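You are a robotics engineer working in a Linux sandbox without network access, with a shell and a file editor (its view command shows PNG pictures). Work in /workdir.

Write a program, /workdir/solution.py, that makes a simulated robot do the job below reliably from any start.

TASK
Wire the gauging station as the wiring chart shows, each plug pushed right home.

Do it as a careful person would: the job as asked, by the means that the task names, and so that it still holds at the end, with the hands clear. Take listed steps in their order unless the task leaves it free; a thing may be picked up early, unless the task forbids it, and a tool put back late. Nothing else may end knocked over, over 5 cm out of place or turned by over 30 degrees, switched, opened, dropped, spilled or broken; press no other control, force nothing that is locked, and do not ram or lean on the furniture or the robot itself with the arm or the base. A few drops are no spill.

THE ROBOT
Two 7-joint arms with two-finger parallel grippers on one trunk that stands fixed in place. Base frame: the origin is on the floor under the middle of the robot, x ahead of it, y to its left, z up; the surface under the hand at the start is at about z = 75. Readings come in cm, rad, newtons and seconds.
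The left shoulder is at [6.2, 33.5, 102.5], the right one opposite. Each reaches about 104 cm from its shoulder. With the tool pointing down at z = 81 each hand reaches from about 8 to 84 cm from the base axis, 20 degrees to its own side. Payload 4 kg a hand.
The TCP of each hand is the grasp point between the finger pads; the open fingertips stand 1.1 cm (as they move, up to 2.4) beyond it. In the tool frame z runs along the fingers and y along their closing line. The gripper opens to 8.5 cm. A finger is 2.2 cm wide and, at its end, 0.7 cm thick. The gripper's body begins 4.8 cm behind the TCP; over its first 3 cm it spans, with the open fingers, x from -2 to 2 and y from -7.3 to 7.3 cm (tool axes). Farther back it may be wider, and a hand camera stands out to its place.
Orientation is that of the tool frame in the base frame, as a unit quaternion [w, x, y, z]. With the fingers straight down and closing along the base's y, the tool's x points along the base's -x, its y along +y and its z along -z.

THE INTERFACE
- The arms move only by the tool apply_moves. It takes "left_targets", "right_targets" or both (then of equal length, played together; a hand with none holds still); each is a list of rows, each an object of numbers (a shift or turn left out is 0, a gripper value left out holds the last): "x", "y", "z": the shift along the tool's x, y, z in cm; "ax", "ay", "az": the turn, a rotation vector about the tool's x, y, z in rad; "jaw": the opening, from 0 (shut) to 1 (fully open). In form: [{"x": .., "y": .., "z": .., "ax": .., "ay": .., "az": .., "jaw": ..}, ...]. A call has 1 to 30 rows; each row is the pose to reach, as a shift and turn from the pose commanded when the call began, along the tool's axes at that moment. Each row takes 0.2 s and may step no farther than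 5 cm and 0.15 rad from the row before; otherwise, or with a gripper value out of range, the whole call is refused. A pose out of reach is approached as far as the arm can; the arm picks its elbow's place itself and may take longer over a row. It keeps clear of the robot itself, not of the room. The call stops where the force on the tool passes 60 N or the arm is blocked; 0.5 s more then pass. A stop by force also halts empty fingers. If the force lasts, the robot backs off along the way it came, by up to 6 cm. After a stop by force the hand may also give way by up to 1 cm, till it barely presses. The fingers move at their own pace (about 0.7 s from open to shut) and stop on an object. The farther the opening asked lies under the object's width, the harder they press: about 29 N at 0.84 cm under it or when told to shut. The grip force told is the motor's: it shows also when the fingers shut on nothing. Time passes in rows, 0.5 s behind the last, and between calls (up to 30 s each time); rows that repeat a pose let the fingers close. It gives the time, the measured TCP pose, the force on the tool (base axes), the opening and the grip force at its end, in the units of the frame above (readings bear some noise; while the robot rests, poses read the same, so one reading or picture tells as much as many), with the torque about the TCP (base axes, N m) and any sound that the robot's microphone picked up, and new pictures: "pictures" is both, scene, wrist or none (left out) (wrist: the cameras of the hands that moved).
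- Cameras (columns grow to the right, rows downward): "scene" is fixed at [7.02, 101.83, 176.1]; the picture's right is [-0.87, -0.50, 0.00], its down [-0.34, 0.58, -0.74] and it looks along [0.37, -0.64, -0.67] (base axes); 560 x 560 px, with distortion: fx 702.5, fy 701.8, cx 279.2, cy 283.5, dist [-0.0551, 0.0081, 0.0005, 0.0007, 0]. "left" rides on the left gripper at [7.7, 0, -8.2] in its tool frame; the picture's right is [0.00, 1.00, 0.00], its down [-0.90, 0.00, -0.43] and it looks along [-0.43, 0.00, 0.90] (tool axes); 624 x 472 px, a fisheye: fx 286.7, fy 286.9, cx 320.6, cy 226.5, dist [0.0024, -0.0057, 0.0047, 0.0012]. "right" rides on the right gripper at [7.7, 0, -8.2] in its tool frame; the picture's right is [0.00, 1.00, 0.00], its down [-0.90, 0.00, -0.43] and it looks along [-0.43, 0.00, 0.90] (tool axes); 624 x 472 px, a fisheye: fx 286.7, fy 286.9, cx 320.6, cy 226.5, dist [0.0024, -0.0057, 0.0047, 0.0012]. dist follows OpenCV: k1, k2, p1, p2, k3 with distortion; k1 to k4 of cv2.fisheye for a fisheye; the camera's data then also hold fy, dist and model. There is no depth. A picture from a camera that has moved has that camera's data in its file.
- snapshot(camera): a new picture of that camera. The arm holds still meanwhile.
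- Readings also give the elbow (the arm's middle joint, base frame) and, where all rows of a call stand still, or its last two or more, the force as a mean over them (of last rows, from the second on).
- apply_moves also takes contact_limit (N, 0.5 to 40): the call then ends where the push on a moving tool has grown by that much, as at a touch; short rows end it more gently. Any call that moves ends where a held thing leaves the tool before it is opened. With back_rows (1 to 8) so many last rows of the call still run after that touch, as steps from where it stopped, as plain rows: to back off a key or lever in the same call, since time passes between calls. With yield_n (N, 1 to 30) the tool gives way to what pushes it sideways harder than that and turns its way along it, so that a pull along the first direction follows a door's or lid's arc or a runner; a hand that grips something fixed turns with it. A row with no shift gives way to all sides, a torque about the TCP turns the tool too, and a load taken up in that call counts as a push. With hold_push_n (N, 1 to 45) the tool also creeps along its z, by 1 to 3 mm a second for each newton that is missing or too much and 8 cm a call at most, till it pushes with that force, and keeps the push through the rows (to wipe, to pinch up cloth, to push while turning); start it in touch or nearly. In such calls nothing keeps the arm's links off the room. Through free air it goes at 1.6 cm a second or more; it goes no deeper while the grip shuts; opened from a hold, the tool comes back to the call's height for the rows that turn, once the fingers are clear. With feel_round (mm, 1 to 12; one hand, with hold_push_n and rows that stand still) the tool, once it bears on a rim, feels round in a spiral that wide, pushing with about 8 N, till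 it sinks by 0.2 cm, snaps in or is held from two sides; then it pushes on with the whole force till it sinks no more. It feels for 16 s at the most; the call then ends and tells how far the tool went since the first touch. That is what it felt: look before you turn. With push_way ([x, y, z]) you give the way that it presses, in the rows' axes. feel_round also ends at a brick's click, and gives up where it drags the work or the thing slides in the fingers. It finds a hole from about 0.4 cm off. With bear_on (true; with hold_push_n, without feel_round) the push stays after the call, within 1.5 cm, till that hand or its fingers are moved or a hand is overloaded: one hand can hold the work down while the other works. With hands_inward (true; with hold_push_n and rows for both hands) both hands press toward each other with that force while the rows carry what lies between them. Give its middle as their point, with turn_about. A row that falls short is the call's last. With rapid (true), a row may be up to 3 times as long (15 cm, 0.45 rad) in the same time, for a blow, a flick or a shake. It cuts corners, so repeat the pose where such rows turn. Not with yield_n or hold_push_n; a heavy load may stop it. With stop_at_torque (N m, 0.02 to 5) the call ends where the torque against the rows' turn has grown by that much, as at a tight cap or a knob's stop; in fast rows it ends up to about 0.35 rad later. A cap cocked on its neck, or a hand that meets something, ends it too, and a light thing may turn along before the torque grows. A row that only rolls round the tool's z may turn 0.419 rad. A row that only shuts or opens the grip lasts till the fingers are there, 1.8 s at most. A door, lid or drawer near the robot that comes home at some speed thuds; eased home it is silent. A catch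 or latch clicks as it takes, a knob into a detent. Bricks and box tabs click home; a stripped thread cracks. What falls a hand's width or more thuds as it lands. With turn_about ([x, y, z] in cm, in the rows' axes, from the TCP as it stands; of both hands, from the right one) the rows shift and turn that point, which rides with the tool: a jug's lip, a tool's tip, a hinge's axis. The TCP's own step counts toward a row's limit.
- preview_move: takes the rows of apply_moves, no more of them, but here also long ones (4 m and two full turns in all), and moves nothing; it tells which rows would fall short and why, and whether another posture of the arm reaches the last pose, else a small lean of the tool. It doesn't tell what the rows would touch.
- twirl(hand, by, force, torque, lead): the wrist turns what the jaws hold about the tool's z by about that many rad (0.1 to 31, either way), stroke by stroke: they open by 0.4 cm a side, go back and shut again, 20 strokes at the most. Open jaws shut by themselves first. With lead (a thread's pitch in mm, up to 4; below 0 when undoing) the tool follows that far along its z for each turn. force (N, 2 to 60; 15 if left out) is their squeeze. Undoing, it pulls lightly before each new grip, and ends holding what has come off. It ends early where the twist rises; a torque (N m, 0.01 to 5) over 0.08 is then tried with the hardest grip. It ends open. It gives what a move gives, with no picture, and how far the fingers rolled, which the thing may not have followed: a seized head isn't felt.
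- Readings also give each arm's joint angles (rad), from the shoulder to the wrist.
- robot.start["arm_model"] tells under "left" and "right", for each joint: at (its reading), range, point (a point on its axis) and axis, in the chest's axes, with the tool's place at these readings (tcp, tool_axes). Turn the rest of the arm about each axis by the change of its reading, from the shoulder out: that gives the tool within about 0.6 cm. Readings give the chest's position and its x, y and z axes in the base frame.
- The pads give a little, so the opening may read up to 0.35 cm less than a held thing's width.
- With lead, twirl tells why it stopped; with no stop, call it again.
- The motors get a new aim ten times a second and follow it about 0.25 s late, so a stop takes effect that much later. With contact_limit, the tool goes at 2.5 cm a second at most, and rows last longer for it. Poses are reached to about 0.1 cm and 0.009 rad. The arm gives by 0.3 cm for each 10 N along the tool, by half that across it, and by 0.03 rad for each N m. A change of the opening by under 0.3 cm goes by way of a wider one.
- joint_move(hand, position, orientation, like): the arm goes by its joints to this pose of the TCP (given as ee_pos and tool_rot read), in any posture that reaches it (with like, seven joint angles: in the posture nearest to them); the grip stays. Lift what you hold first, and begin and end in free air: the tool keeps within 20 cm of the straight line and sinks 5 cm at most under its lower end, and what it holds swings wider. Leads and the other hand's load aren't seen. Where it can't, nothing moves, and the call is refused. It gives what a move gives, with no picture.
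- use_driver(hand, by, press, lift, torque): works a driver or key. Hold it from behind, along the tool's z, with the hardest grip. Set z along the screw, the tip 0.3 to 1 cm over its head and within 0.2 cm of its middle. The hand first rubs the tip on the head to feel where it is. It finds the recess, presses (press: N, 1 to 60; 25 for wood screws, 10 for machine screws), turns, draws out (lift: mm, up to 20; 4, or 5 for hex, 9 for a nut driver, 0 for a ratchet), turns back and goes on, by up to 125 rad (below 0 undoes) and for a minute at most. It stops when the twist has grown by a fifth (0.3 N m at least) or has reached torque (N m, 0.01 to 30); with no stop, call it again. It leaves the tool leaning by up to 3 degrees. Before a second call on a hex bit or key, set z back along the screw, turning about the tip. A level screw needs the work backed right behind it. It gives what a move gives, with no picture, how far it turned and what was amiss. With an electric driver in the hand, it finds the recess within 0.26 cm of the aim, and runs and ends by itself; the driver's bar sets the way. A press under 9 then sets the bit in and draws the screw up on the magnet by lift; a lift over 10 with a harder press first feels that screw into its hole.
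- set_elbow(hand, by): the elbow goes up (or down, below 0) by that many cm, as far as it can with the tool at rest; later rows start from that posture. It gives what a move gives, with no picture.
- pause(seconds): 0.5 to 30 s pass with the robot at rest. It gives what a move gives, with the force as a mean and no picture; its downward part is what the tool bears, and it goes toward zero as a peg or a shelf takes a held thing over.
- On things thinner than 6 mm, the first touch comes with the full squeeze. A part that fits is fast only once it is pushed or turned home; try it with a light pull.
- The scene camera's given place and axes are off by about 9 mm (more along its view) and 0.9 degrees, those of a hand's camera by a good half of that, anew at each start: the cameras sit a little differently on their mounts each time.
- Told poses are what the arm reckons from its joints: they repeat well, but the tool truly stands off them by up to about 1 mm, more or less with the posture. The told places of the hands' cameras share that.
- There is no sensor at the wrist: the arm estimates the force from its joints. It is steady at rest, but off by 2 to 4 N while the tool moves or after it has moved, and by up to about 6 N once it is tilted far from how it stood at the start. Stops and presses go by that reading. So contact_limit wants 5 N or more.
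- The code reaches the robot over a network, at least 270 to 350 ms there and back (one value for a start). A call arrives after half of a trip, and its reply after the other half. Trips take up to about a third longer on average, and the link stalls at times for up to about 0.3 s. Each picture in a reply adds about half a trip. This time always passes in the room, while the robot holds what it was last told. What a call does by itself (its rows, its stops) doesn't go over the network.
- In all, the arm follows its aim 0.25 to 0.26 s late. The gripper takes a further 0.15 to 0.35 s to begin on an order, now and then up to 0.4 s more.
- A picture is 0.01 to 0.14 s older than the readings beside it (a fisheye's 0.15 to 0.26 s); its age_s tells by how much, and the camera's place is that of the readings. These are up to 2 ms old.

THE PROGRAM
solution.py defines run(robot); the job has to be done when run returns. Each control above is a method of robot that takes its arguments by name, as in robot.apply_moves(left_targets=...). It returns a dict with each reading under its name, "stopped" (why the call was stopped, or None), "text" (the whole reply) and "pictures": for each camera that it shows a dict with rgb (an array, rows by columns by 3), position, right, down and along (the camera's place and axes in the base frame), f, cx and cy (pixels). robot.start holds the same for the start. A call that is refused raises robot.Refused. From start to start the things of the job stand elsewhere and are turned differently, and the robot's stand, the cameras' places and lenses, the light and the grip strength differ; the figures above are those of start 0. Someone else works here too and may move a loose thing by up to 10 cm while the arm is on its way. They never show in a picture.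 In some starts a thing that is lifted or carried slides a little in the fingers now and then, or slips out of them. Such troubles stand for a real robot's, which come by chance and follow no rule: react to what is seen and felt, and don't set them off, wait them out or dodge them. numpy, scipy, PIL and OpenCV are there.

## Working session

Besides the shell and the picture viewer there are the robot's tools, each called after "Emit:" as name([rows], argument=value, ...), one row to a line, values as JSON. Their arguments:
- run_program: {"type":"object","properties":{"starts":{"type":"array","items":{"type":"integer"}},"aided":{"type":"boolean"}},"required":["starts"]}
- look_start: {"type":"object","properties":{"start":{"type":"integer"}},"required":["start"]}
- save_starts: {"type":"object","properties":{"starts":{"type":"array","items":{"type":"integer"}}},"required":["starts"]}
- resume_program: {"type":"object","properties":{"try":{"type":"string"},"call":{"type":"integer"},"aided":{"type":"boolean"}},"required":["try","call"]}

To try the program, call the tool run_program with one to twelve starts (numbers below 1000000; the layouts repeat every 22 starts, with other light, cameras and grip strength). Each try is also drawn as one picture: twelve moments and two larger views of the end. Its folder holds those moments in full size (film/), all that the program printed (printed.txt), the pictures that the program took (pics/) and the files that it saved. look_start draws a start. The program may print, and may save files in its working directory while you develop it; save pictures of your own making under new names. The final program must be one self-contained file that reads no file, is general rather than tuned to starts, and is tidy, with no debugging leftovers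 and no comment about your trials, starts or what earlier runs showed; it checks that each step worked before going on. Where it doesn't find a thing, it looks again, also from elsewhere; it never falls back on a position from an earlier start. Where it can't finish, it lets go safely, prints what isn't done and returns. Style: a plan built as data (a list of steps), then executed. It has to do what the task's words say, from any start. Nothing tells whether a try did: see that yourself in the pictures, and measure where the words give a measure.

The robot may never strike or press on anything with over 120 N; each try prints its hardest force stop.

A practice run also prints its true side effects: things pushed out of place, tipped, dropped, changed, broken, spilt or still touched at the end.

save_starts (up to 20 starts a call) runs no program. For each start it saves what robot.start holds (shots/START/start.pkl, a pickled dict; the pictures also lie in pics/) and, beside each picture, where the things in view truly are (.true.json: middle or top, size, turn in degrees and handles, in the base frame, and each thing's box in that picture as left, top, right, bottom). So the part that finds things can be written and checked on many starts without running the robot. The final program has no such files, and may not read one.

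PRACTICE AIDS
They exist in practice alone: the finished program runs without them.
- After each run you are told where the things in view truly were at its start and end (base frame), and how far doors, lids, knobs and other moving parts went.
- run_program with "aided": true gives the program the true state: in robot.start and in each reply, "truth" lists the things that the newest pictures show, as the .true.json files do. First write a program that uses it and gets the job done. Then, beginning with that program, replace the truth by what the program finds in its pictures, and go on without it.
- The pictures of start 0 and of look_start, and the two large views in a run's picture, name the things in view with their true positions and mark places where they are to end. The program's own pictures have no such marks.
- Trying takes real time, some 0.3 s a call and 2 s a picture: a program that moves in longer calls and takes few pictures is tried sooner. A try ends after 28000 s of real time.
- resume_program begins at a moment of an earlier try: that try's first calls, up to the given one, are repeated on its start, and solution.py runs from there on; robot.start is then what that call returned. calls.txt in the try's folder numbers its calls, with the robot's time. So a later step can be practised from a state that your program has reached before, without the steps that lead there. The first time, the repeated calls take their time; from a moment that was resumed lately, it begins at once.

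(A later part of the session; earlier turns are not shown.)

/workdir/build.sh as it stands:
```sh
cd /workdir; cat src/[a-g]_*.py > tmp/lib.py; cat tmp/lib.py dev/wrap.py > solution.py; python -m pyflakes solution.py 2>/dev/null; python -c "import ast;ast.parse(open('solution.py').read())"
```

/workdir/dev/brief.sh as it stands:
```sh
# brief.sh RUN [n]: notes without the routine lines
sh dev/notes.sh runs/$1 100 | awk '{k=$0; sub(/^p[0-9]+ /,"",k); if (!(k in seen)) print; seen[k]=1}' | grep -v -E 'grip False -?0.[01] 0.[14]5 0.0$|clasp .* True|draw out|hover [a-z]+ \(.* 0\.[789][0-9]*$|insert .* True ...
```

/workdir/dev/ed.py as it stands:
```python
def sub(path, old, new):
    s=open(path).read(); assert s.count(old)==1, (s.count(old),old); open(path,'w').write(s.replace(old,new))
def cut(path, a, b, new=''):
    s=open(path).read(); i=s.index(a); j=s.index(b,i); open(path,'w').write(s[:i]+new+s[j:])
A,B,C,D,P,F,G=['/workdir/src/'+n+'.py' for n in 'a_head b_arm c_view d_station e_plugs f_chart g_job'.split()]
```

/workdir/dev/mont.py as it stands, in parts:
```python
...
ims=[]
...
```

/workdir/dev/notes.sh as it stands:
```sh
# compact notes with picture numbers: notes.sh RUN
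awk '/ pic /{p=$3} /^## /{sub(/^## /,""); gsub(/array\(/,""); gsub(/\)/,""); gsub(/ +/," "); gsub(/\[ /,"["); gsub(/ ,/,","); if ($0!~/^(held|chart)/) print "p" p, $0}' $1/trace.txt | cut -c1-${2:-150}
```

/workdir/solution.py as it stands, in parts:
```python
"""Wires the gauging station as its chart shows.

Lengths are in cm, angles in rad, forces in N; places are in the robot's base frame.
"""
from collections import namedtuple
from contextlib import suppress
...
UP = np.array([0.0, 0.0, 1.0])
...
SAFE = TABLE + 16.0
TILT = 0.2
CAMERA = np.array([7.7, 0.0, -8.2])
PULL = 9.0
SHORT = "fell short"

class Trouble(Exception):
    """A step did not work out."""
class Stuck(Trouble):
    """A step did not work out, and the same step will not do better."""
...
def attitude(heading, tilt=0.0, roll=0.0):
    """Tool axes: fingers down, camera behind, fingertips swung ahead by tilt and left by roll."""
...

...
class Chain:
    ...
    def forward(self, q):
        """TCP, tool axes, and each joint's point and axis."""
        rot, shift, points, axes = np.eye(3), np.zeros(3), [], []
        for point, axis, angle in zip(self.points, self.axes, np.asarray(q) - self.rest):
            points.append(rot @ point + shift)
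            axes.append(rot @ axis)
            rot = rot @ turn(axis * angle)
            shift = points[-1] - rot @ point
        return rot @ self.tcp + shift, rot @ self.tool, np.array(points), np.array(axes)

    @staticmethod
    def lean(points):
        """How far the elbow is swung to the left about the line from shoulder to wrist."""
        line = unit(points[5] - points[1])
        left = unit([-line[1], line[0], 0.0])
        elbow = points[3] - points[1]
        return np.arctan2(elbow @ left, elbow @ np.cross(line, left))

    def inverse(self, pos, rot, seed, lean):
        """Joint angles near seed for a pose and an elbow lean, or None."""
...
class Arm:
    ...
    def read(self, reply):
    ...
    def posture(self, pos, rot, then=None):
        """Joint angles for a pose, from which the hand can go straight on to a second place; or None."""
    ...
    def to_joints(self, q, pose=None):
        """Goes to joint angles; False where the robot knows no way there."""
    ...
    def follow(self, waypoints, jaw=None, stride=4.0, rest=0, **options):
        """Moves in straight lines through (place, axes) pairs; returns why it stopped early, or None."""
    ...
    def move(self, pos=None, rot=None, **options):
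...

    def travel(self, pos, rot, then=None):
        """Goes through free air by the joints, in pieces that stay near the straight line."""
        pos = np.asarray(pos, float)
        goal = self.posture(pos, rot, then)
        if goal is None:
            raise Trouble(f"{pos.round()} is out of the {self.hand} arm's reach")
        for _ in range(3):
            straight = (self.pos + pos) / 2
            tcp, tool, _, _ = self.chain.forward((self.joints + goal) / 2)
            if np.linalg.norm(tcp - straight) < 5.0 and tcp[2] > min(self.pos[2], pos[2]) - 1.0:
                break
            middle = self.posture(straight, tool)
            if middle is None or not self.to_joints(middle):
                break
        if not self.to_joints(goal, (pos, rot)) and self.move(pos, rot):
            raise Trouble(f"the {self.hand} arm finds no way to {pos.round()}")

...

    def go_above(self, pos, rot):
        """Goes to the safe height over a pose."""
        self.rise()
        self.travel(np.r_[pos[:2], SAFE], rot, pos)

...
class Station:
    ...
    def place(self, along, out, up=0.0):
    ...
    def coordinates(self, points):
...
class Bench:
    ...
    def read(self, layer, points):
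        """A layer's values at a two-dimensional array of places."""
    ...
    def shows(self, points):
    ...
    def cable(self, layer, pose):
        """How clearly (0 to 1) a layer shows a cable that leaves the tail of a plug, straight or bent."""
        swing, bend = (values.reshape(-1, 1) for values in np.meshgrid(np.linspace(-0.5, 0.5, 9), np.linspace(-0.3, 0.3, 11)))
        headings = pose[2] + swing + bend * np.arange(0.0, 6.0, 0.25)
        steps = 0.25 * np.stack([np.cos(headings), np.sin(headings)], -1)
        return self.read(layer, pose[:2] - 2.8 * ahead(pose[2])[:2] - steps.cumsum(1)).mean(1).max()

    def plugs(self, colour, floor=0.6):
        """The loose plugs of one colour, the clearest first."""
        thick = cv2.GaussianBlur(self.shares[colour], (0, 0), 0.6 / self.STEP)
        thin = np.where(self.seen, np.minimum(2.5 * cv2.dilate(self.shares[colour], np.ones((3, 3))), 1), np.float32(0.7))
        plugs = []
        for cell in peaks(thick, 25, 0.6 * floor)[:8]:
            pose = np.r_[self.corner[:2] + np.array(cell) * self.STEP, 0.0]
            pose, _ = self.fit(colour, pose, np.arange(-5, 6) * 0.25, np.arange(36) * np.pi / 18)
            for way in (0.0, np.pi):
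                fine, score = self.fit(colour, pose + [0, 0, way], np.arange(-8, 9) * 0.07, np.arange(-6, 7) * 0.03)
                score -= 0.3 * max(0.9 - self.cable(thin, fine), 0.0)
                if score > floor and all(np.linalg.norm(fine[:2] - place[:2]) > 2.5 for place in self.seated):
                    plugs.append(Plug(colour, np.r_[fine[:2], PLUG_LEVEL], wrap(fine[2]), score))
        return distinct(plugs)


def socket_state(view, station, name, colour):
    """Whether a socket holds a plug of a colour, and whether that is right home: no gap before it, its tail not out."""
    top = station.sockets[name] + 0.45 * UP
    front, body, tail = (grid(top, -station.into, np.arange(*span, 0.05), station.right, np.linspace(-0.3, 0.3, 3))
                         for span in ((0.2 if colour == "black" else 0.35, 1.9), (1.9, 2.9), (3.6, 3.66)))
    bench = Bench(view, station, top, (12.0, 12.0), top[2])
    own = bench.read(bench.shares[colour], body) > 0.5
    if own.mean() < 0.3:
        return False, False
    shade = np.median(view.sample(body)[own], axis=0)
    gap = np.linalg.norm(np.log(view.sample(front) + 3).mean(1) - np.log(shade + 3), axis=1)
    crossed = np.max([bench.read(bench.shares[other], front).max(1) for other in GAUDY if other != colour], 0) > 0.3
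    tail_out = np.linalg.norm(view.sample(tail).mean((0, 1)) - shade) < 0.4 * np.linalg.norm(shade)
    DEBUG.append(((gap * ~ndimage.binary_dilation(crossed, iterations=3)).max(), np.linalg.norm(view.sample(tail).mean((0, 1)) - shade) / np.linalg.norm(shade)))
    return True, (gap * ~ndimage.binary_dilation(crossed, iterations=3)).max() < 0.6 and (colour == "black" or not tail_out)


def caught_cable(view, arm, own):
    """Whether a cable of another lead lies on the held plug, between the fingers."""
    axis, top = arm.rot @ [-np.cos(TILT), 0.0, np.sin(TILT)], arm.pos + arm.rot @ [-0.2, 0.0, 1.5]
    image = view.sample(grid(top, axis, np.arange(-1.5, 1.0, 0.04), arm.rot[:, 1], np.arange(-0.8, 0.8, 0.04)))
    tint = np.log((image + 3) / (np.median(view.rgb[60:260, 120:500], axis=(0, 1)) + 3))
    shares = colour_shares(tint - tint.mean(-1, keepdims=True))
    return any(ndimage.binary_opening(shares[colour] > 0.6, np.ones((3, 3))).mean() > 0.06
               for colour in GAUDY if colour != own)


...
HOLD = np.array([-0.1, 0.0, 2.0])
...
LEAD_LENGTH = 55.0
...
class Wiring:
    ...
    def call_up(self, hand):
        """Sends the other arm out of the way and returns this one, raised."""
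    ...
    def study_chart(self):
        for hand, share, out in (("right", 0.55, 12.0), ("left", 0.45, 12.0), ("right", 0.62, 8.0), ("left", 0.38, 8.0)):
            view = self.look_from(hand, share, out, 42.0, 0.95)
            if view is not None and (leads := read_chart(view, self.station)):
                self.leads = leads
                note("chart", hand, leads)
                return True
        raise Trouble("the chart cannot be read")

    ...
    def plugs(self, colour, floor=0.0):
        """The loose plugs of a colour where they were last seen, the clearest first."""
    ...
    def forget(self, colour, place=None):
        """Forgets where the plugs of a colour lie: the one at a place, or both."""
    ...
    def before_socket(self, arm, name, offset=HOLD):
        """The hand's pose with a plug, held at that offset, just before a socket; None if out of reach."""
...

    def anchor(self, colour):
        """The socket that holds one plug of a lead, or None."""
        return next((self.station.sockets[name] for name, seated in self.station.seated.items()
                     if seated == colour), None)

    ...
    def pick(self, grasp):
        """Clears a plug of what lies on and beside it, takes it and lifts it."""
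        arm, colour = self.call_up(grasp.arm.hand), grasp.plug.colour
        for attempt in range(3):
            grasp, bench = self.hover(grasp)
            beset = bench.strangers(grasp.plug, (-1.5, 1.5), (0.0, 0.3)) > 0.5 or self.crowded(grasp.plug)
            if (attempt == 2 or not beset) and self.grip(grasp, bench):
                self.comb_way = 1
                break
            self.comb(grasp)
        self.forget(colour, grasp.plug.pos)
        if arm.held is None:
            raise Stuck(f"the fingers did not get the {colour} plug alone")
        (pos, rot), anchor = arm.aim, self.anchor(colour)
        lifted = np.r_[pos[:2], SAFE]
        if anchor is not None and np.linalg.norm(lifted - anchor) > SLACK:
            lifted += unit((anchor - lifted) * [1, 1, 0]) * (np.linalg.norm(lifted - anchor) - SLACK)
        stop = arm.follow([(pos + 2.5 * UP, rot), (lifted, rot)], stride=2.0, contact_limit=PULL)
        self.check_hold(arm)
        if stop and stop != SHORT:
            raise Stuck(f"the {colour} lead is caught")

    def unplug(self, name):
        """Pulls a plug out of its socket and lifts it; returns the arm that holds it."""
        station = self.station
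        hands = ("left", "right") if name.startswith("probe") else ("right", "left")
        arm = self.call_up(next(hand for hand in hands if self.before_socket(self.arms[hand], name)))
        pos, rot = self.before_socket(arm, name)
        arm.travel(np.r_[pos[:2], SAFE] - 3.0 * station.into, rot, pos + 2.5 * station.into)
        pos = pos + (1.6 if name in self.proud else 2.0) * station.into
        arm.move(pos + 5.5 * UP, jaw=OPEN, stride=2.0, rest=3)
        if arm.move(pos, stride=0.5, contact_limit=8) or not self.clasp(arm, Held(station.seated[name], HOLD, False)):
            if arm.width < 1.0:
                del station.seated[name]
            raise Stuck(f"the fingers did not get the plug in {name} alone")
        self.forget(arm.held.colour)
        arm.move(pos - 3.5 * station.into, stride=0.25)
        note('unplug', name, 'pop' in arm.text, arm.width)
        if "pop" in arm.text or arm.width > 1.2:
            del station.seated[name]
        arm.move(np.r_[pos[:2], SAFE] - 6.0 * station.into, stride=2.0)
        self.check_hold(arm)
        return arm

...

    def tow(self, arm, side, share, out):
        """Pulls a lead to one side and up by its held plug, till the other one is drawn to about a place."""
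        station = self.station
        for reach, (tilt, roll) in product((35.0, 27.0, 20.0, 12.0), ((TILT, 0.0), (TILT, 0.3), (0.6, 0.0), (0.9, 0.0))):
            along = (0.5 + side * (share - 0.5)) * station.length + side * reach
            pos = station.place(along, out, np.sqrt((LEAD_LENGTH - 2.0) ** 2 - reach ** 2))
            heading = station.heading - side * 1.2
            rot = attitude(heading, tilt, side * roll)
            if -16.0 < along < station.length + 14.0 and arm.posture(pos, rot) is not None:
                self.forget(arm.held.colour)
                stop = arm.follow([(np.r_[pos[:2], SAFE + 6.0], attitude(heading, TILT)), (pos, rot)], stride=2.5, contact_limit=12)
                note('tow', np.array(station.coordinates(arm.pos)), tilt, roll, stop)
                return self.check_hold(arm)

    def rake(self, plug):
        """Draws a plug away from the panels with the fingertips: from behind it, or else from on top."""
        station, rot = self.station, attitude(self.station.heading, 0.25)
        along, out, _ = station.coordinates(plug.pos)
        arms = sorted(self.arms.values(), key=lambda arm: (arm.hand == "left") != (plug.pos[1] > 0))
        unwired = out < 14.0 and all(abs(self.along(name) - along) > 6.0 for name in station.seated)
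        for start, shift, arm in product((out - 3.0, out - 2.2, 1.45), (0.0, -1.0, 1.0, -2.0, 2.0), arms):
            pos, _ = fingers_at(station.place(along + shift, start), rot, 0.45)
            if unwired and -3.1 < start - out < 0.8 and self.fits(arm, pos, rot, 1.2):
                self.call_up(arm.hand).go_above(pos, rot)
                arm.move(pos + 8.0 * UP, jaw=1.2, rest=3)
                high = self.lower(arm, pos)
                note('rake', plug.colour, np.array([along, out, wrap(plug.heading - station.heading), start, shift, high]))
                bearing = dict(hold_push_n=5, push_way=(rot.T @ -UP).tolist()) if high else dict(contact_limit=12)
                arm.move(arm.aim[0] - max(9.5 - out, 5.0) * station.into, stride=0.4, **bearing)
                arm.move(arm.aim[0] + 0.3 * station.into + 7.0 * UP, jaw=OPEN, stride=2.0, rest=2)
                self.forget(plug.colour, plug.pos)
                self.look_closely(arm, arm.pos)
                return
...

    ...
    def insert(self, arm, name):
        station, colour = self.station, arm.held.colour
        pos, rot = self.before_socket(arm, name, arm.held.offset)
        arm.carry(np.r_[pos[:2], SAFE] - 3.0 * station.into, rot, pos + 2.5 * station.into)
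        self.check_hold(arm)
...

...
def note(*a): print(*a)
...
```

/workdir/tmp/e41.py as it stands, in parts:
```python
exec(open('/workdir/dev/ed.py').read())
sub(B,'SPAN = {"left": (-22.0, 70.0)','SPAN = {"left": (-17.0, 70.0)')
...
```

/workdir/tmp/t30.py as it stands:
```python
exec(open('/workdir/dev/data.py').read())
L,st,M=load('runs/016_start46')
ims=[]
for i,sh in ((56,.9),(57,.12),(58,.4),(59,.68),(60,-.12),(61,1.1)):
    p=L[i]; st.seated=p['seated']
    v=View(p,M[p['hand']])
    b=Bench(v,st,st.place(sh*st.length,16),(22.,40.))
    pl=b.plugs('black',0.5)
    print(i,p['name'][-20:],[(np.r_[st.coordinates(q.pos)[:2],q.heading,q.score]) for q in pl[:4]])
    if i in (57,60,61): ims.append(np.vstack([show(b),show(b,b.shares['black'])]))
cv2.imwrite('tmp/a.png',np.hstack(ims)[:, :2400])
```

```bash
cd /workdir && python - <<'E'
exec(open('/workdir/dev/ed.py').read())
cut(P,'    DEBUG.append','\n\ndef caught_cable','''    flush = (gap * ~ndimage.binary_dilation(crossed, iterations=3)).max() < 0.6
    return True, flush and (colour == "black" or not tail_out)
''')
E
sh build.sh && grep -c DEBUG solution.py; python dev/mock.py 2>&1 | tail -32 | cut -c1-200; cp solution.py tmp/sol_019.py
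```

```text
0
('yellow', 'unit 4', 'probe B') False
  # yellow probe B [array([20.38,  2.65,  1.51,  0.75]), array([75.37,  2.53, -1.51,  0.74])]
  # rake yellow [20.38  2.65  1.51  1.45  0.    0.  ]
  # yellow probe B [array([20.09,  2.59,  1.54,  0.92]), array([75.37,  2.53, -1.51,  0.74])]
  # rake yellow [20.09  2.59  1.54  1.45  0.    0.  ]
('yellow', 'probe B', 'unit 4') False
  # red unit 2 [array([55.6 , 18.3 , -1.6 ,  0.92]), array([ 0.76, 17.36,  1.51,  0.95])]
  # hover red (array([-0.1 , -0.35,  0.  ]), 0.03, 0.97)
  # grip False 0.0 0.15 0.0
  # clasp 1.4 True
  # carry None [0. 0. 0.] 1.2
  # insert unit 2 True [-2.1   0.01  0.  ]
('red', 'unit 2', 'probe A') True
  # red probe A [array([ 0.76, 17.36,  1.51,  0.95])]
  # hover red (array([-1.2, -2.6,  0. ]), 0.15, 0.96)
  # hover red (array([0., 0., 0.]), 0.0, 0.96)
  # grip False 0.0 0.15 0.0
  # clasp 1.4 True
  # carry None [0. 0. 0.] 1.79
  # insert probe A False [-2.1   0.01  0.  ]
the red plug did not snap into probe A
  # lay down [ 0.5 11.   0.7] -0.0
  # carry None [0. 0. 0.] 0.16
  # red probe A [array([ 0.5 , 11.  , -0.  ,  0.75])]
  # hover red None
the red plug is not where it can be taken
('red', 'probe A', 'unit 2') False
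  # inspect [] ['probe C', 'start sensor']
() True
['probe C', 'start sensor']
  # inspect [] ['probe C', 'start sensor']
[True] True
```

Emit:
run_program(starts=[90,88,70,94])

```text
start 90: the program ran to its end; ended at 972 s after 346 calls; force stops 0; side effects: none; picture: runs/019_start90/film.png
truly, at the start (base frame, cm): green lead middle [30.6, -10.8, 75.2]; green plug middle [28.9, 16.6, 75.7], turned -36.0 degrees; green plug middle [32.2, -38.3, 75.7], turned -63.0 degrees; white lead middle [42.1, -20.2, 75.2]; white plug middle [37.0, 7.0, 75.7], turned -132.0 degrees; white plug middle [47.2, -47.4, 75.7], turned -20.0 degrees; red lead middle [39.2, 3.4, 75.3]; red plug middle [36.7, 30.7, 75.7], turned -6.0 degrees; red plug middle [41.2, -24.0, 75.7], turned -61.0 degrees; blue lead middle [56.2, -23.0, 75.3]; blue plug middle [54.4, 4.3, 76.1], turned 8.0 degrees; blue plug middle [57.2, -50.5, 75.7], turned -176.0 degrees; black lead middle [55.7, 2.9, 75.3]; black plug middle [53.2, 30.3, 75.7], turned -31.0 degrees; black plug middle [57.2, -24.2, 75.7], turned -13.0 degrees; yellow lead middle [52.6, -11.4, 75.3]
truly, at the end (base frame, cm): green lead middle [45.5, 10.5, 76.9]; green plug middle [59.7, 17.6, 79.1], turned 167.0 degrees; green plug middle [59.7, 4.0, 79.1], turned -37.0 degrees; white lead middle [45.7, -19.9, 76.8]; white plug middle [60.0, -12.0, 79.0], turned -91.0 degrees; white plug middle [60.0, -26.0, 79.0], turned -77.0 degrees; red lead middle [46.6, 12.1, 76.7]; red plug middle [59.8, 25.2, 79.0], turned 153.0 degrees; red plug middle [59.7, 0.0, 79.0], turned 43.0 degrees; blue lead middle [48.9, -0.3, 78.0]; blue plug middle [59.7, 13.8, 79.1], turned 58.0 degrees; blue plug middle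 [59.7, -4.0, 79.1], turned 31.0 degrees; black lead middle [45.9, -26.7, 76.6]; black plug middle [60.0, -16.0, 79.0], turned -85.0 degrees; black plug middle [60.0, -37.0, 79.0], turned 137.0 degrees; yellow lead middle [48.3, 4.4, 76.7]
Done: every plug is home.

start 88: the program ran to its end; ended at 962 s after 347 calls; force stops 0; side effects: none; picture: runs/019_start88/film.png
truly, at the start (base frame, cm): green lead middle [44.4, 24.0, 75.2]; green plug middle [50.5, 50.8, 75.7], turned -52.0 degrees; green plug middle [38.3, -2.8, 75.7], turned -79.0 degrees; white lead middle [46.1, 0.3, 75.2]; white plug middle [47.1, 28.0, 75.7], turned -111.0 degrees; white plug middle [45.3, -27.3, 75.7], turned -44.0 degrees; red lead middle [53.5, 12.1, 75.3]; red plug middle [54.2, 39.4, 75.7], turned -4.0 degrees; red plug middle [53.1, -15.2, 75.7], turned -150.0 degrees; blue lead middle [55.3, -2.8, 75.3]; blue plug middle [54.3, 24.3, 75.8], turned -157.0 degrees; blue plug middle [55.6, -30.1, 75.7], turned -48.0 degrees; black lead middle [65.7, 18.0, 75.2]; black plug middle [66.3, 45.7, 75.7], turned -63.0 degrees; black plug middle [65.1, -9.7, 75.7], turned -101.0 degrees; yellow lead middle [69.0, -7.4, 75.2]
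truly, at the end (base frame, cm): green lead middle [55.5, 24.9, 76.8]; green plug middle [69.8, 32.6, 79.0], turned -37.0 degrees; green plug middle [69.8, 19.0, 79.0], turned -96.0 degrees; white lead middle [55.7, -4.7, 76.8]; white plug middle [70.0, 3.0, 79.0], turned 118.0 degrees; white plug middle [70.0, -11.0, 79.0], turned 98.0 degrees; red lead middle [56.4, 26.4, 76.7]; red plug middle [69.8, 40.2, 79.0], turned -90.0 degrees; red plug middle [69.8, 15.0, 79.0], turned -85.0 degrees; blue lead middle [56.2, 21.2, 76.8]; blue plug middle [69.8, 28.8, 79.0], turned -90.0 degrees; blue plug middle [69.8, 11.0, 79.0], turned -84.0 degrees; black lead middle [56.0, -12.8, 76.8]; black plug middle [70.0, -1.0, 79.0], turned -90.0 degrees; black plug middle [70.0, -22.0, 79.0], turned 114.0 degrees; yellow lead middle [59.0, 18.7, 77.4]
Done: every plug is home.

start 70: the program ran to its end; ended at 1035 s after 361 calls; force stops 0; side effects: none; picture: runs/019_start70/film.png
truly, at the start (base frame, cm): green lead middle [31.6, 1.9, 75.2]; green plug middle [33.9, 29.3, 75.7], turned -44.0 degrees; green plug middle [29.3, -25.5, 75.7], turned -71.0 degrees; white lead middle [33.4, -10.3, 75.2]; white plug middle [36.6, 17.2, 75.7], turned -115.0 degrees; white plug middle [30.2, -37.8, 75.7], turned -49.0 degrees; red lead middle [38.3, -7.9, 75.2]; red plug middle [41.3, 19.4, 75.7], turned -51.0 degrees; red plug middle [35.3, -35.2, 75.7], turned -54.0 degrees; blue lead middle [46.2, -15.3, 75.2]; blue plug middle [46.1, 12.2, 75.7], turned -103.0 degrees; blue plug middle [46.3, -42.7, 75.7], turned -67.0 degrees; black lead middle [52.9, -0.6, 75.2]; black plug middle [47.6, 26.6, 75.7], turned -48.0 degrees; black plug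 middle [58.1, -27.8, 75.7], turned -135.0 degrees; yellow lead middle [57.8, -18.7, 75.2]
truly, at the end (base frame, cm): green lead middle [45.8, 9.3, 76.8]; green plug middle [59.8, 17.6, 79.0], turned -162.0 degrees; green plug middle [59.8, 4.0, 79.0], turned 60.0 degrees; white lead middle [45.7, -19.6, 76.8]; white plug middle [60.0, -12.0, 79.0], turned -180.0 degrees; white plug middle [60.0, -26.0, 79.0], turned -118.0 degrees; red lead middle [46.5, 11.8, 76.7]; red plug middle [59.7, 25.2, 79.1], turned -92.0 degrees; red plug middle [59.8, 0.0, 79.0], turned 13.0 degrees; blue lead middle [46.0, 2.5, 77.6]; blue plug middle [59.8, 13.8, 79.0], turned 91.0 degrees; blue plug middle [59.8, -4.0, 79.0], turned 83.0 degrees; black lead middle [46.0, -27.4, 76.6]; black plug middle [60.0, -16.0, 79.0], turned -94.0 degrees; black plug middle [60.0, -37.0, 79.0], turned 176.0 degrees; yellow lead middle [52.1, 3.0, 76.3]
[43.  8. 91.] is out of the left arm's reach
Done: every plug is home.

start 94: the program ran to its end; ended at 1255 s after 429 calls; force stops 0; side effects: none; picture: runs/019_start94/film.png
truly, at the start (base frame, cm): green lead middle [30.8, 14.1, 75.2]; green plug middle [31.4, 41.6, 75.7], turned -40.0 degrees; green plug middle [30.2, -13.3, 75.7], turned -68.0 degrees; white lead middle [38.9, -8.2, 75.2]; white plug middle [38.1, 19.5, 75.7], turned -107.0 degrees; white plug middle [39.7, -35.8, 75.7], turned -41.0 degrees; red lead middle [49.3, 12.7, 75.4]; red plug middle [42.4, 39.1, 75.7], turned -166.0 degrees; red plug middle [55.6, -13.8, 75.8], turned 11.0 degrees; blue lead middle [44.5, 0.3, 75.3]; blue plug middle [46.2, 27.8, 75.7], turned -96.0 degrees; blue plug middle [43.5, -27.1, 75.7],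 turned -76.0 degrees; black lead middle [48.6, 15.8, 75.2]; black plug middle [48.2, 43.5, 75.7], turned -11.0 degrees; black plug middle [49.0, -11.8, 75.7], turned -93.0 degrees; yellow lead middle [53.4, -3.4, 75.2]
truly, at the end (base frame, cm): green lead middle [45.6, 20.0, 76.9]; green plug middle [59.7, 27.6, 79.1], turned -168.0 degrees; green plug middle [59.8, 14.0, 79.0], turned -106.0 degrees; white lead middle [46.1, -10.9, 76.8]; white plug middle [60.0, -2.0, 79.0], turned 90.0 degrees; white plug middle [60.0, -16.0, 79.0], turned 90.0 degrees; red lead middle [46.9, 20.9, 76.6]; red plug middle [59.8, 35.2, 79.0], turned -89.0 degrees; red plug middle [59.8, 10.0, 79.0], turned 90.0 degrees; blue lead middle [47.3, 12.8, 77.1]; blue plug middle [59.8, 23.8, 79.0], turned 90.0 degrees; blue plug middle [59.8, 6.0, 79.0], turned 66.0 degrees; black lead middle [48.4, -15.1, 77.3]; black plug middle [60.0, -6.0, 79.0], turned 36.0 degrees; black plug middle [60.0, -27.0, 79.0], turned 115.0 degrees; yellow lead middle [48.7, 13.8, 76.5]
the blue plug for probe D is not in sight
the white plug for unit lamp lies among wired leads
Done: every plug is home.
```

```bash
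cd /workdir; for s in 90 88 70 94; do echo "== $s"; sh dev/notes.sh runs/019_start$s 110 | grep -E "carry" | sed 's/^p[0-9]* carry //' | tr '\n' ';' | cut -c1-900; echo; sh dev/brief.sh 019_start$s 90 | grep -v -E " (unit|probe|start|signal) [A-Za-z0-9]+ \[\[|carry"; done; grep -n -B8 -A6 "out of the left" runs/019_start70/trace.txt | cut -c1-260; python dev/mont.py 19/90:-2,-1 19/88:-2,-1 19/70:-2,-1 19/94:-2,-1,-3
```

```text
== 90
None [1.5 -0.5 -1.1] 0.12;None [0.4 -2.5 -2. ] 0.26;None [-0.1 -0.7 -2.3] 0.18;None [-0.4 1.3 -2.6] 0.39;None [-1.6 2.5 -1.6] 0.22;None [-2.3 -0.2 0.6] 0.49;None [-1.3 -1.7 -3.4] 0.33;None [-1.7 0.4 -1.2] 0.01;None [-2.2 0.9 -1.2] 0.11;None [-0.2 -0.4 -0.6] 0.51;None [-0.3 -1.9 -2.3] 0.36;None [-0.6 0.6 -2.7] 0.62;

p14 rake yellow [9.76 4.67 1.43 1.67 0. 0. ]
p16 rake blue [21.33 7.43 1.86 4.43 0. 0. ]
p17 rake black [49.21 4.21 -1.72 2.01 0. 0. ]
p44 tow [72.39 13.97 45.56] 0.2 0.0 None
p49 tow [75.4 18.33 39.88] 0.2 0.0 None
p56 inspect [] []
p56 Done: every plug is home.
== 88
None [-0.9 -1.5 0.9] 0.31;None [-0.4 0.3 0.3] 0.47;None [-1.5 -2.3 0.4] 0.05;None [0.2 2.3 0. ] 0.4;None [-1. -2.9 -0.1] 0.14;None [0.4 1.5 -0.7] 0.46;None [0. 1. 1.4] 0.01;None [-2.4 0.6 -0.5] 0.43;None [-1.6 -2.4 0.4] 0.12;None [-1.6 -3.2 -0.2] 0.46;None [-2.6 -4.7 -1.4] 0.49;None [-1.1 1.4 -0.4] 0.34;

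p14 rake yellow [20.28 2.51 1.54 1.45 0. 1.07]
p15 rake yellow [20.07 4.57 1.6 1.57 0. 0. ]
p16 rake black [-5.4 5.19 1.51 2.19 0. 0. ]
p17 rake black [49.72 6.43 -1.57 3.43 0. 0. ]
p42 tow [72.4 14.73 45.63] 0.2 0.3 None
p47 tow [75.42 28.01 39.85] 0.2 0.0 None
p53 inspect [] []
p53 Done: every plug is home.
== 70
None [1.3 -0.2 0.5] 0.13;None [0. 1.8 -0.4] 0.26;None [0.7 0.7 0. ] 0.18;None [1.5 1.4 -1.5] 0.39;None [3. 1.8 1.3] 0.24;None [0.1 1.7 0.7] 0.39;None [1.4 -0.4 -0.3] 0.27;None [-0.3 2.4 1.3] 0.16;None [0.8 0.4 2. ] 0.14;None [-0.6 1.6 -2.1] 0.48;None [1.5 0.9 -1.5] 0.44;None [0.5 0.2 0.7] 0.69;

p13 rake yellow [71.22 0.32 -1.4 -2.68 2. 0. ]
p14 rake yellow [69.98 7.01 -2.06 4.01 0. 0. ]
p15 rake yellow [16.81 6.99 1.69 3.99 0. 0. ]
p16 rake black [52.76 3.47 -1.4 1.45 0. 0. ]
p25 [43. 8. 91.] is out of the left arm's reach
p41 tow [72.29 13.95 45.58] 0.2 0.0 None
p48 tow [75.23 28. 39.77] 0.2 0.0 None
p55 inspect [] []
p55 Done: every plug is home.
== 94
None [0. -0.5 -1.1] 0.05;None [1.4 -1.1 -1.6] 0.51;None [1.1 0.1 -0.4] 0.22;None [2.8 -1.3 -1.4] 0.37;None [0.6 -1.2 -1. ] 0.01;None [0.4 -0.2 -0.5] 0.51;None [0.1 -2.7 -1. ] 0.21;None [0.8 -1.6 -2.6] 0.2;None [1.7 -1.1 -1.4] 0.68;None [0.7 1.7 -0.2] 0.33;None [0.2 0.3 -0.1] 0.48;None [-0.7 -0.6 -1.4] 0.46;None [1.7 0.7 -0.8] 0.54;None [0.7 0. -0.9] 0.69;None [-0.2 0.3 -2.4] 0.04;

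p13 rake red [49.1 5.94 -1.28 2.94 0. 0. ]
p14 rake yellow [66.22 5.9 -1.46 2.9 0. 0. ]
p39 blue probe D []
p39 the blue plug for probe D is not in sight
p40 unplug unit 3 True 1.4
p40 tow [75.47 26.01 45.56] 0.2 0.0 None
p53 tow [72.34 16.69 45.64] 0.2 0.0 None
p59 tow [64.5 19.53 16.67] 0.2 0.0 stopped in row 2 (right hand: the force on the tool changed by as
p61 the white plug for unit lamp lies among wired leads
p62 unplug signal lamp True 1.4
p62 tow [75.48 26.03 45.6 ] 0.2 0.0 None
p69 inspect [] ['start sensor']
p70 unplug start sensor True 1.4
p74 inspect [] []
p74 Done: every plug is home.
182-## blue probe D [array([12.71, 15.4 ,  1.6 ,  0.95])]
183-148 399.2 joint right [ 42.01 -34.99 108.01] F [2.9 1.6 0.6] w 2.48 lean 0.37 ey -22 pick>call_up>go_home>travel 
184-149 404.4 joint left [43.99 32.88 99.37] F [0.1 1.6 0.8] w 2.48 lean 0.46 ey 46 pick>hover>go_above>travel 
185-150 410.0 joint left [46.09 11.81 91.01] F [0.7 1.7 0.5] w 2.48 lean 0.30 ey 27 pick>hover>go_above>travel 
186-151 412.1 apply left [46.08 11.77 83.75] F [0.2 1.4 2.4] w 2.6 lean 0.29 ey 25 pick>hover 
187-152 pic 25 left pick>hover>look_closely
188-## hover blue (array([-3.1 , -3.33,  0.  ]), 0.32, 0.97)
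189-153 414.6 apply left [46.05 11.83 90.98] F [-1.   0.6  0.2] w 2.6 lean 0.29 ey 27 pick>hover>go_above>rise 
190:## [43.  8. 91.] is out of the left arm's reach
191-154 416.2 apply left [46.02 11.79 91.02] F [-1.1  0.1 -0.2] w 2.48 lean 0.29 ey 27 recover>release 
192-155 417.7 apply left [46.08 11.76 95.06] F [0.5 2.1 0.1] w 2.48 lean 0.28 ey 27 recover>release 
193-## blue probe D [array([16.05, 18.5 ,  1.92,  0.97])]
194-156 422.8 joint left [ 44.04  32.89 101.5 ] F [0.6 1.3 0.7] w 2.48 lean 0.48 ey 46 pick>call_up>go_home>travel 
195-157 428.0 joint left [ 41.97  54.02 107.98] F [-0.4  1.9 -0.7] w 2.48 lean 0.52 ey 47 pick>call_up>go_home>travel 
196-158 431.2 joint right [ 42.66 -13.26  99.47] F [-0.4  0.5 -0.1] w 2.48 lean 0.50 ey -17 pick>hover>go_above>travel 
```

View /workdir/tmp/a.png

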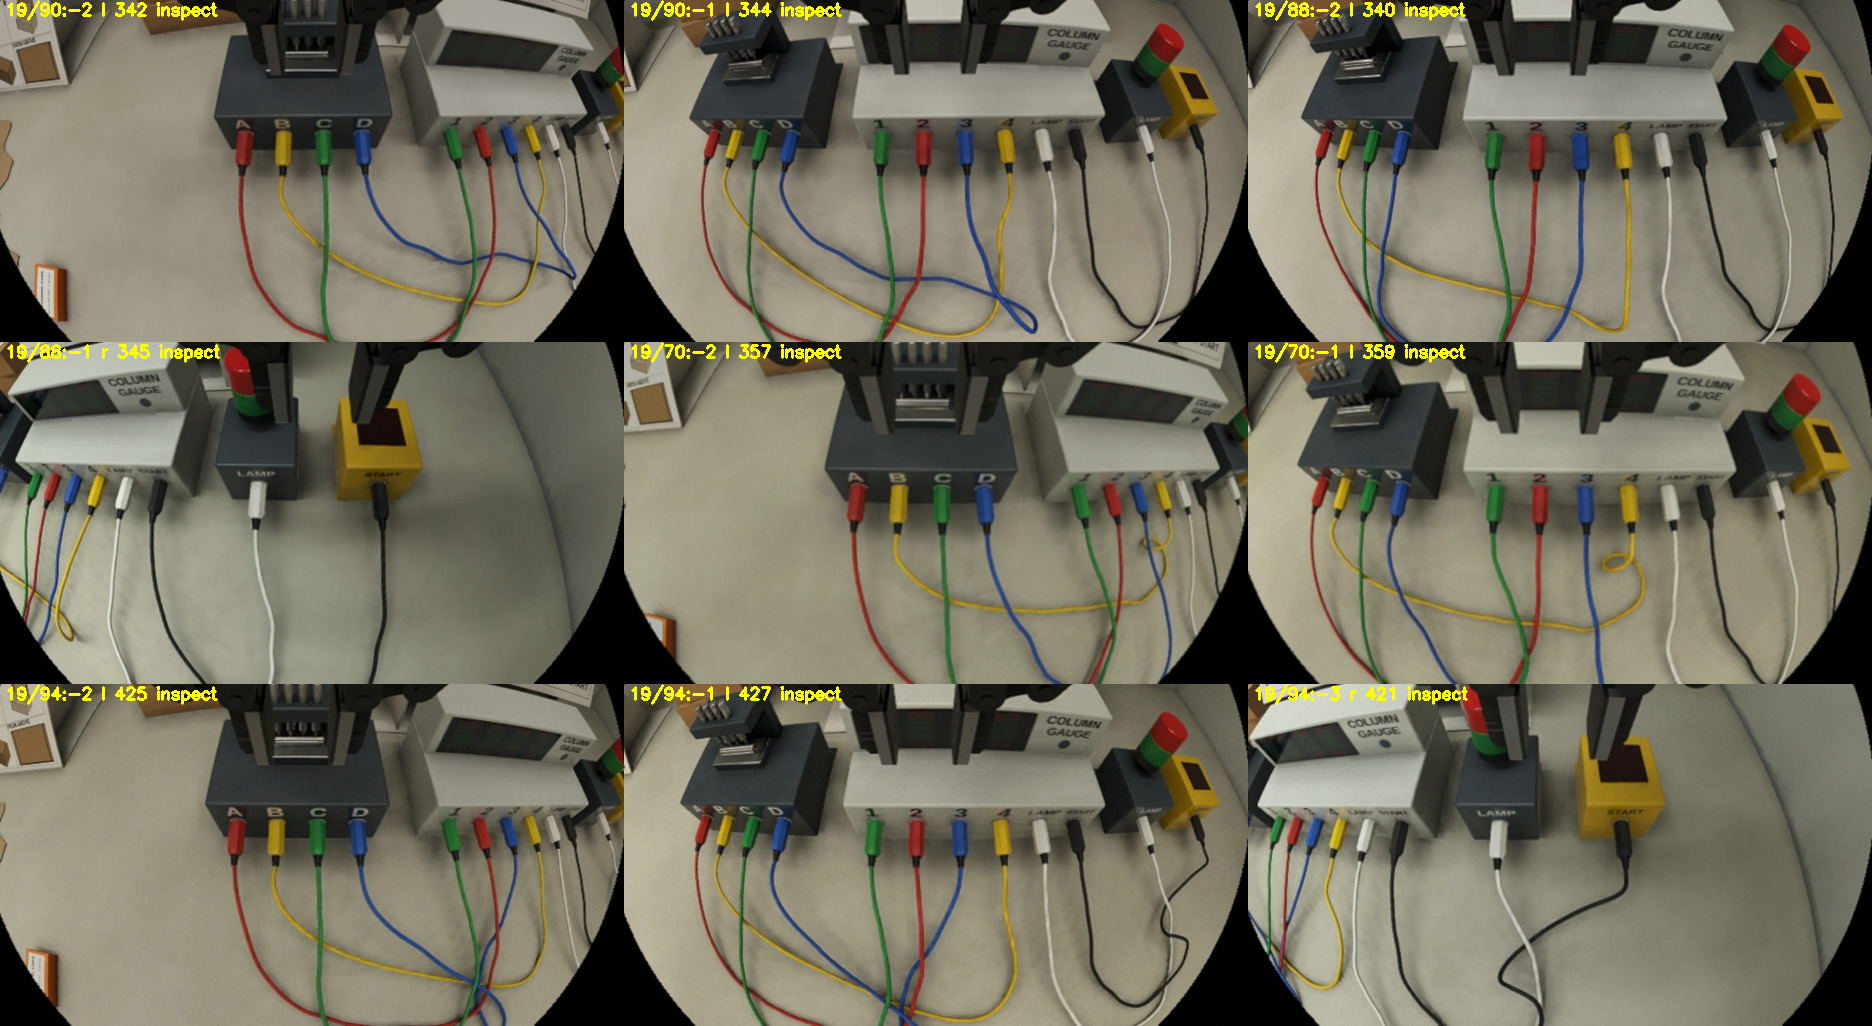

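```bash
cd /workdir && cat > tmp/e42.py <<'E'
exec(open('/workdir/dev/ed.py').read())
cut(B,'    def travel(self','    def go_above','''    def needed_posture(self, pos, rot, then):
        if (q := self.posture(pos, rot, then)) is None:
            raise Trouble(f"{pos.round()} is out of the {self.hand} arm's reach")
        return q

    def travel(self, pos, rot, then=None):
        """Goes through free air by the joints, in pieces that stay near the straight line."""
        goal = self.needed_posture(pos, rot, then)
        for _ in range(3):
            straight = (self.pos + pos) / 2
            tcp, tool, _, _ = self.chain.forward((self.joints + goal) / 2)
            if np.linalg.norm(tcp - straight) < 5.0 and tcp[2] > min(self.pos[2], pos[2]) - 1.0:
                break
            middle = self.posture(straight, tool)
            if middle is None or not self.to_joints(middle):
                break
        if not self.to_joints(goal, (pos, rot)) and self.move(pos, rot):
            raise Trouble(f"the {self.hand} arm finds no way to {pos.round()}")

    def check_hold(self):
        if not 1.2 < self.width < 1.6:
            raise Trouble(f"the {self.held.colour} plug slipped out of the fingers")

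    def haul(self, waypoints):
        """Moves a held plug slowly and gives up where its lead begins to pull; tells whether it got there."""
        stop = self.follow(waypoints, stride=2.5, contact_limit=9)
        self.check_hold()
        if stop and stop != SHORT:
            raise Stuck(f"the {self.held.colour} lead is caught")
        return not stop

    def carry(self, pos, rot, then):
        """Hauls a held plug to a pose, and takes up a better posture where the joints run short."""
        goal = self.needed_posture(pos, rot, then)
        for _ in range(4):
            halfway = (self.pos + pos) / 2, self.chain.forward((self.joints + goal) / 2)[1]
            if self.haul([halfway, (pos, rot)]) or (easier := self.posture(self.pos, self.rot)) is None:
                break
            note('carry fell short')
            self.to_joints(easier)
        self.travel(pos, rot, then)
        self.check_hold()

''')
sub(A,'PULL = 9.0\n','')
sub(G,'''        stop = arm.follow([(pos + 2.5 * UP, rot), (lifted, rot)], stride=2.0, contact_limit=PULL)
        self.check_hold(arm)
        if stop and stop != SHORT:
            raise Stuck(f"the {colour} lead is caught")
''','''        arm.haul([(pos + 2.5 * UP, rot), (lifted, rot)])
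''')
cut(G,'    @staticmethod\n    def check_hold','    def tow')
sub(G,'''        self.check_hold(arm)
        return arm
''','''        arm.check_hold()
        return arm
''')
sub(G,'''        arm = self.call_up(next(hand for hand in hands if self.before_socket(self.arms[hand], name)))
        pos, rot = self.before_socket(arm, name)
''','''        arm = self.call_up(hands[0] if self.before_socket(self.arms[hands[0]], name) else hands[1])
        pos, rot = self.approach(arm, name, HOLD)
''')
sub(G,'''    def anchor(self, colour):
''','''    def approach(self, arm, name, offset):
        if (pose := self.before_socket(arm, name, offset)) is None:
            raise Trouble(f"{name} is out of the {arm.hand} arm's reach")
        return pose

    def anchor(self, colour):
''')
sub(G,"pos, rot = self.before_socket(arm, name, arm.held.offset)","pos, rot = self.approach(arm, name, arm.held.offset)")
sub(G,'''rot, pos + 2.5 * station.into)
        self.check_hold(arm)
''','''rot, pos + 2.5 * station.into)
''')
cut(G,'    def tow(self','    def rake','''    def tow(self, arm, side, share, out):
        """Pulls a lead to one side and up by its held plug, till the other one is drawn to about a place."""
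        station = self.station
        heading, leans = station.heading - side * 1.2, ((TILT, 0.0), (TILT, 0.3), (0.6, 0.0), (0.9, 0.0))
        for reach, (tilt, roll) in product((35.0, 27.0, 20.0, 12.0), leans):
            along = (0.5 + side * (share - 0.5)) * station.length + side * reach
            pos = station.place(along, out, np.sqrt((LEAD_LENGTH - 2.0) ** 2 - reach ** 2))
            rot = attitude(heading, tilt, side * roll)
            if -16.0 < along < station.length + 14.0 and arm.posture(pos, rot) is not None:
                self.forget(arm.held.colour)
                corner = np.r_[pos[:2], SAFE + 6.0], attitude(heading, TILT)
                arm.follow([corner, (pos, rot)], stride=2.5, contact_limit=12)
                note('tow', np.array(station.coordinates(arm.pos)), tilt, roll, np.linalg.norm(arm.pos - pos) > 1 and 'STOPPED')
                return arm.check_hold()

''')
sub(G,'''        for hand, share, out in (("right", 0.55, 12.0), ("left", 0.45, 12.0), ("right", 0.62, 8.0), ("left", 0.38, 8.0)):
''','''        for hand, share, out in (("right", 0.55, 12), ("left", 0.45, 12), ("right", 0.62, 8), ("left", 0.38, 8)):
''')
sub(P,'''        swing, bend = (values.reshape(-1, 1) for values in np.meshgrid(np.linspace(-0.5, 0.5, 9), np.linspace(-0.3, 0.3, 11)))
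''','''        swing, bend = np.reshape(np.meshgrid(np.linspace(-0.5, 0.5, 9), np.linspace(-0.3, 0.3, 11)), (2, -1, 1))
''')
sub(P,'''        thin = np.where(self.seen, np.minimum(2.5 * cv2.dilate(self.shares[colour], np.ones((3, 3))), 1), np.float32(0.7))
''','''        thin = np.minimum(2.5 * cv2.dilate(self.shares[colour], np.ones((3, 3))), 1)
        thin[~self.seen] = 0.7
''')
sub(A,'''"""Wires the gauging station as its chart shows.

''','''"""Wires the gauging station as its chart shows.

The hand cameras measure the row of sockets, read the chart and find the loose plugs. Lead by lead, each plug
is taken up, carried to its socket and pushed in till it snaps. A last look checks that every plug is right home.
''')
E
python tmp/e42.py && sh build.sh && cat > final.sh <<'E'
cat src/[a-g]_*.py | grep -v -E '^\s*(note\(|keep\(job\))' > solution.py
E
cat src/[a-g]_*.py | grep -v -E '^\s*(note\(|keep\(job\))' > tmp/final.py; python -m py_compile tmp/final.py; awk 'length>120{print FILENAME": "FNR": "length}' tmp/final.py; python -m pyflakes tmp/final.py 2>&1 | head; grep -n "check_hold\|PULL" src/*.py; python dev/mock.py 2>&1 | tail -12 | cut -c1-200; python tmp/t30.py
```

```text
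python3.13: No module named pyflakes
src/b_arm.py:191:    def check_hold(self):
src/b_arm.py:198:        self.check_hold()
src/b_arm.py:213:        self.check_hold()
src/g_job.py:332:        arm.check_hold()
src/g_job.py:348:                return arm.check_hold()
  # insert probe A False [-2.1   0.01  0.  ]
the red plug did not snap into probe A
  # lay down [ 0.5 11.   0.7] -0.0
  # red probe A [array([ 0.5 , 11.  , -0.  ,  0.75])]
  # hover red None
the red plug is not where it can be taken
('red', 'probe A', 'unit 2') False
  # inspect [] ['probe C', 'start sensor']
() True
['probe C', 'start sensor']
  # inspect [] ['probe C', 'start sensor']
[True] True
56 367 survey [array([31.52, 21.45, -1.92,  0.75])]
57 370 survey [array([32.13, 21.35, -1.86,  0.67])]
58 372 survey [array([31.85, 21.41, -1.98,  0.71])]
59 376 survey [array([31.57, 21.52, -1.95,  0.72]), array([ 3.63, 25.4 ,  2.82,  0.53]), array([ 5.35, 21.15,  2.3 ,  0.51]), array([ 9.7 , 18.1 , -1.05,  0.51])]
60 379 survey []
61 382 survey []
```

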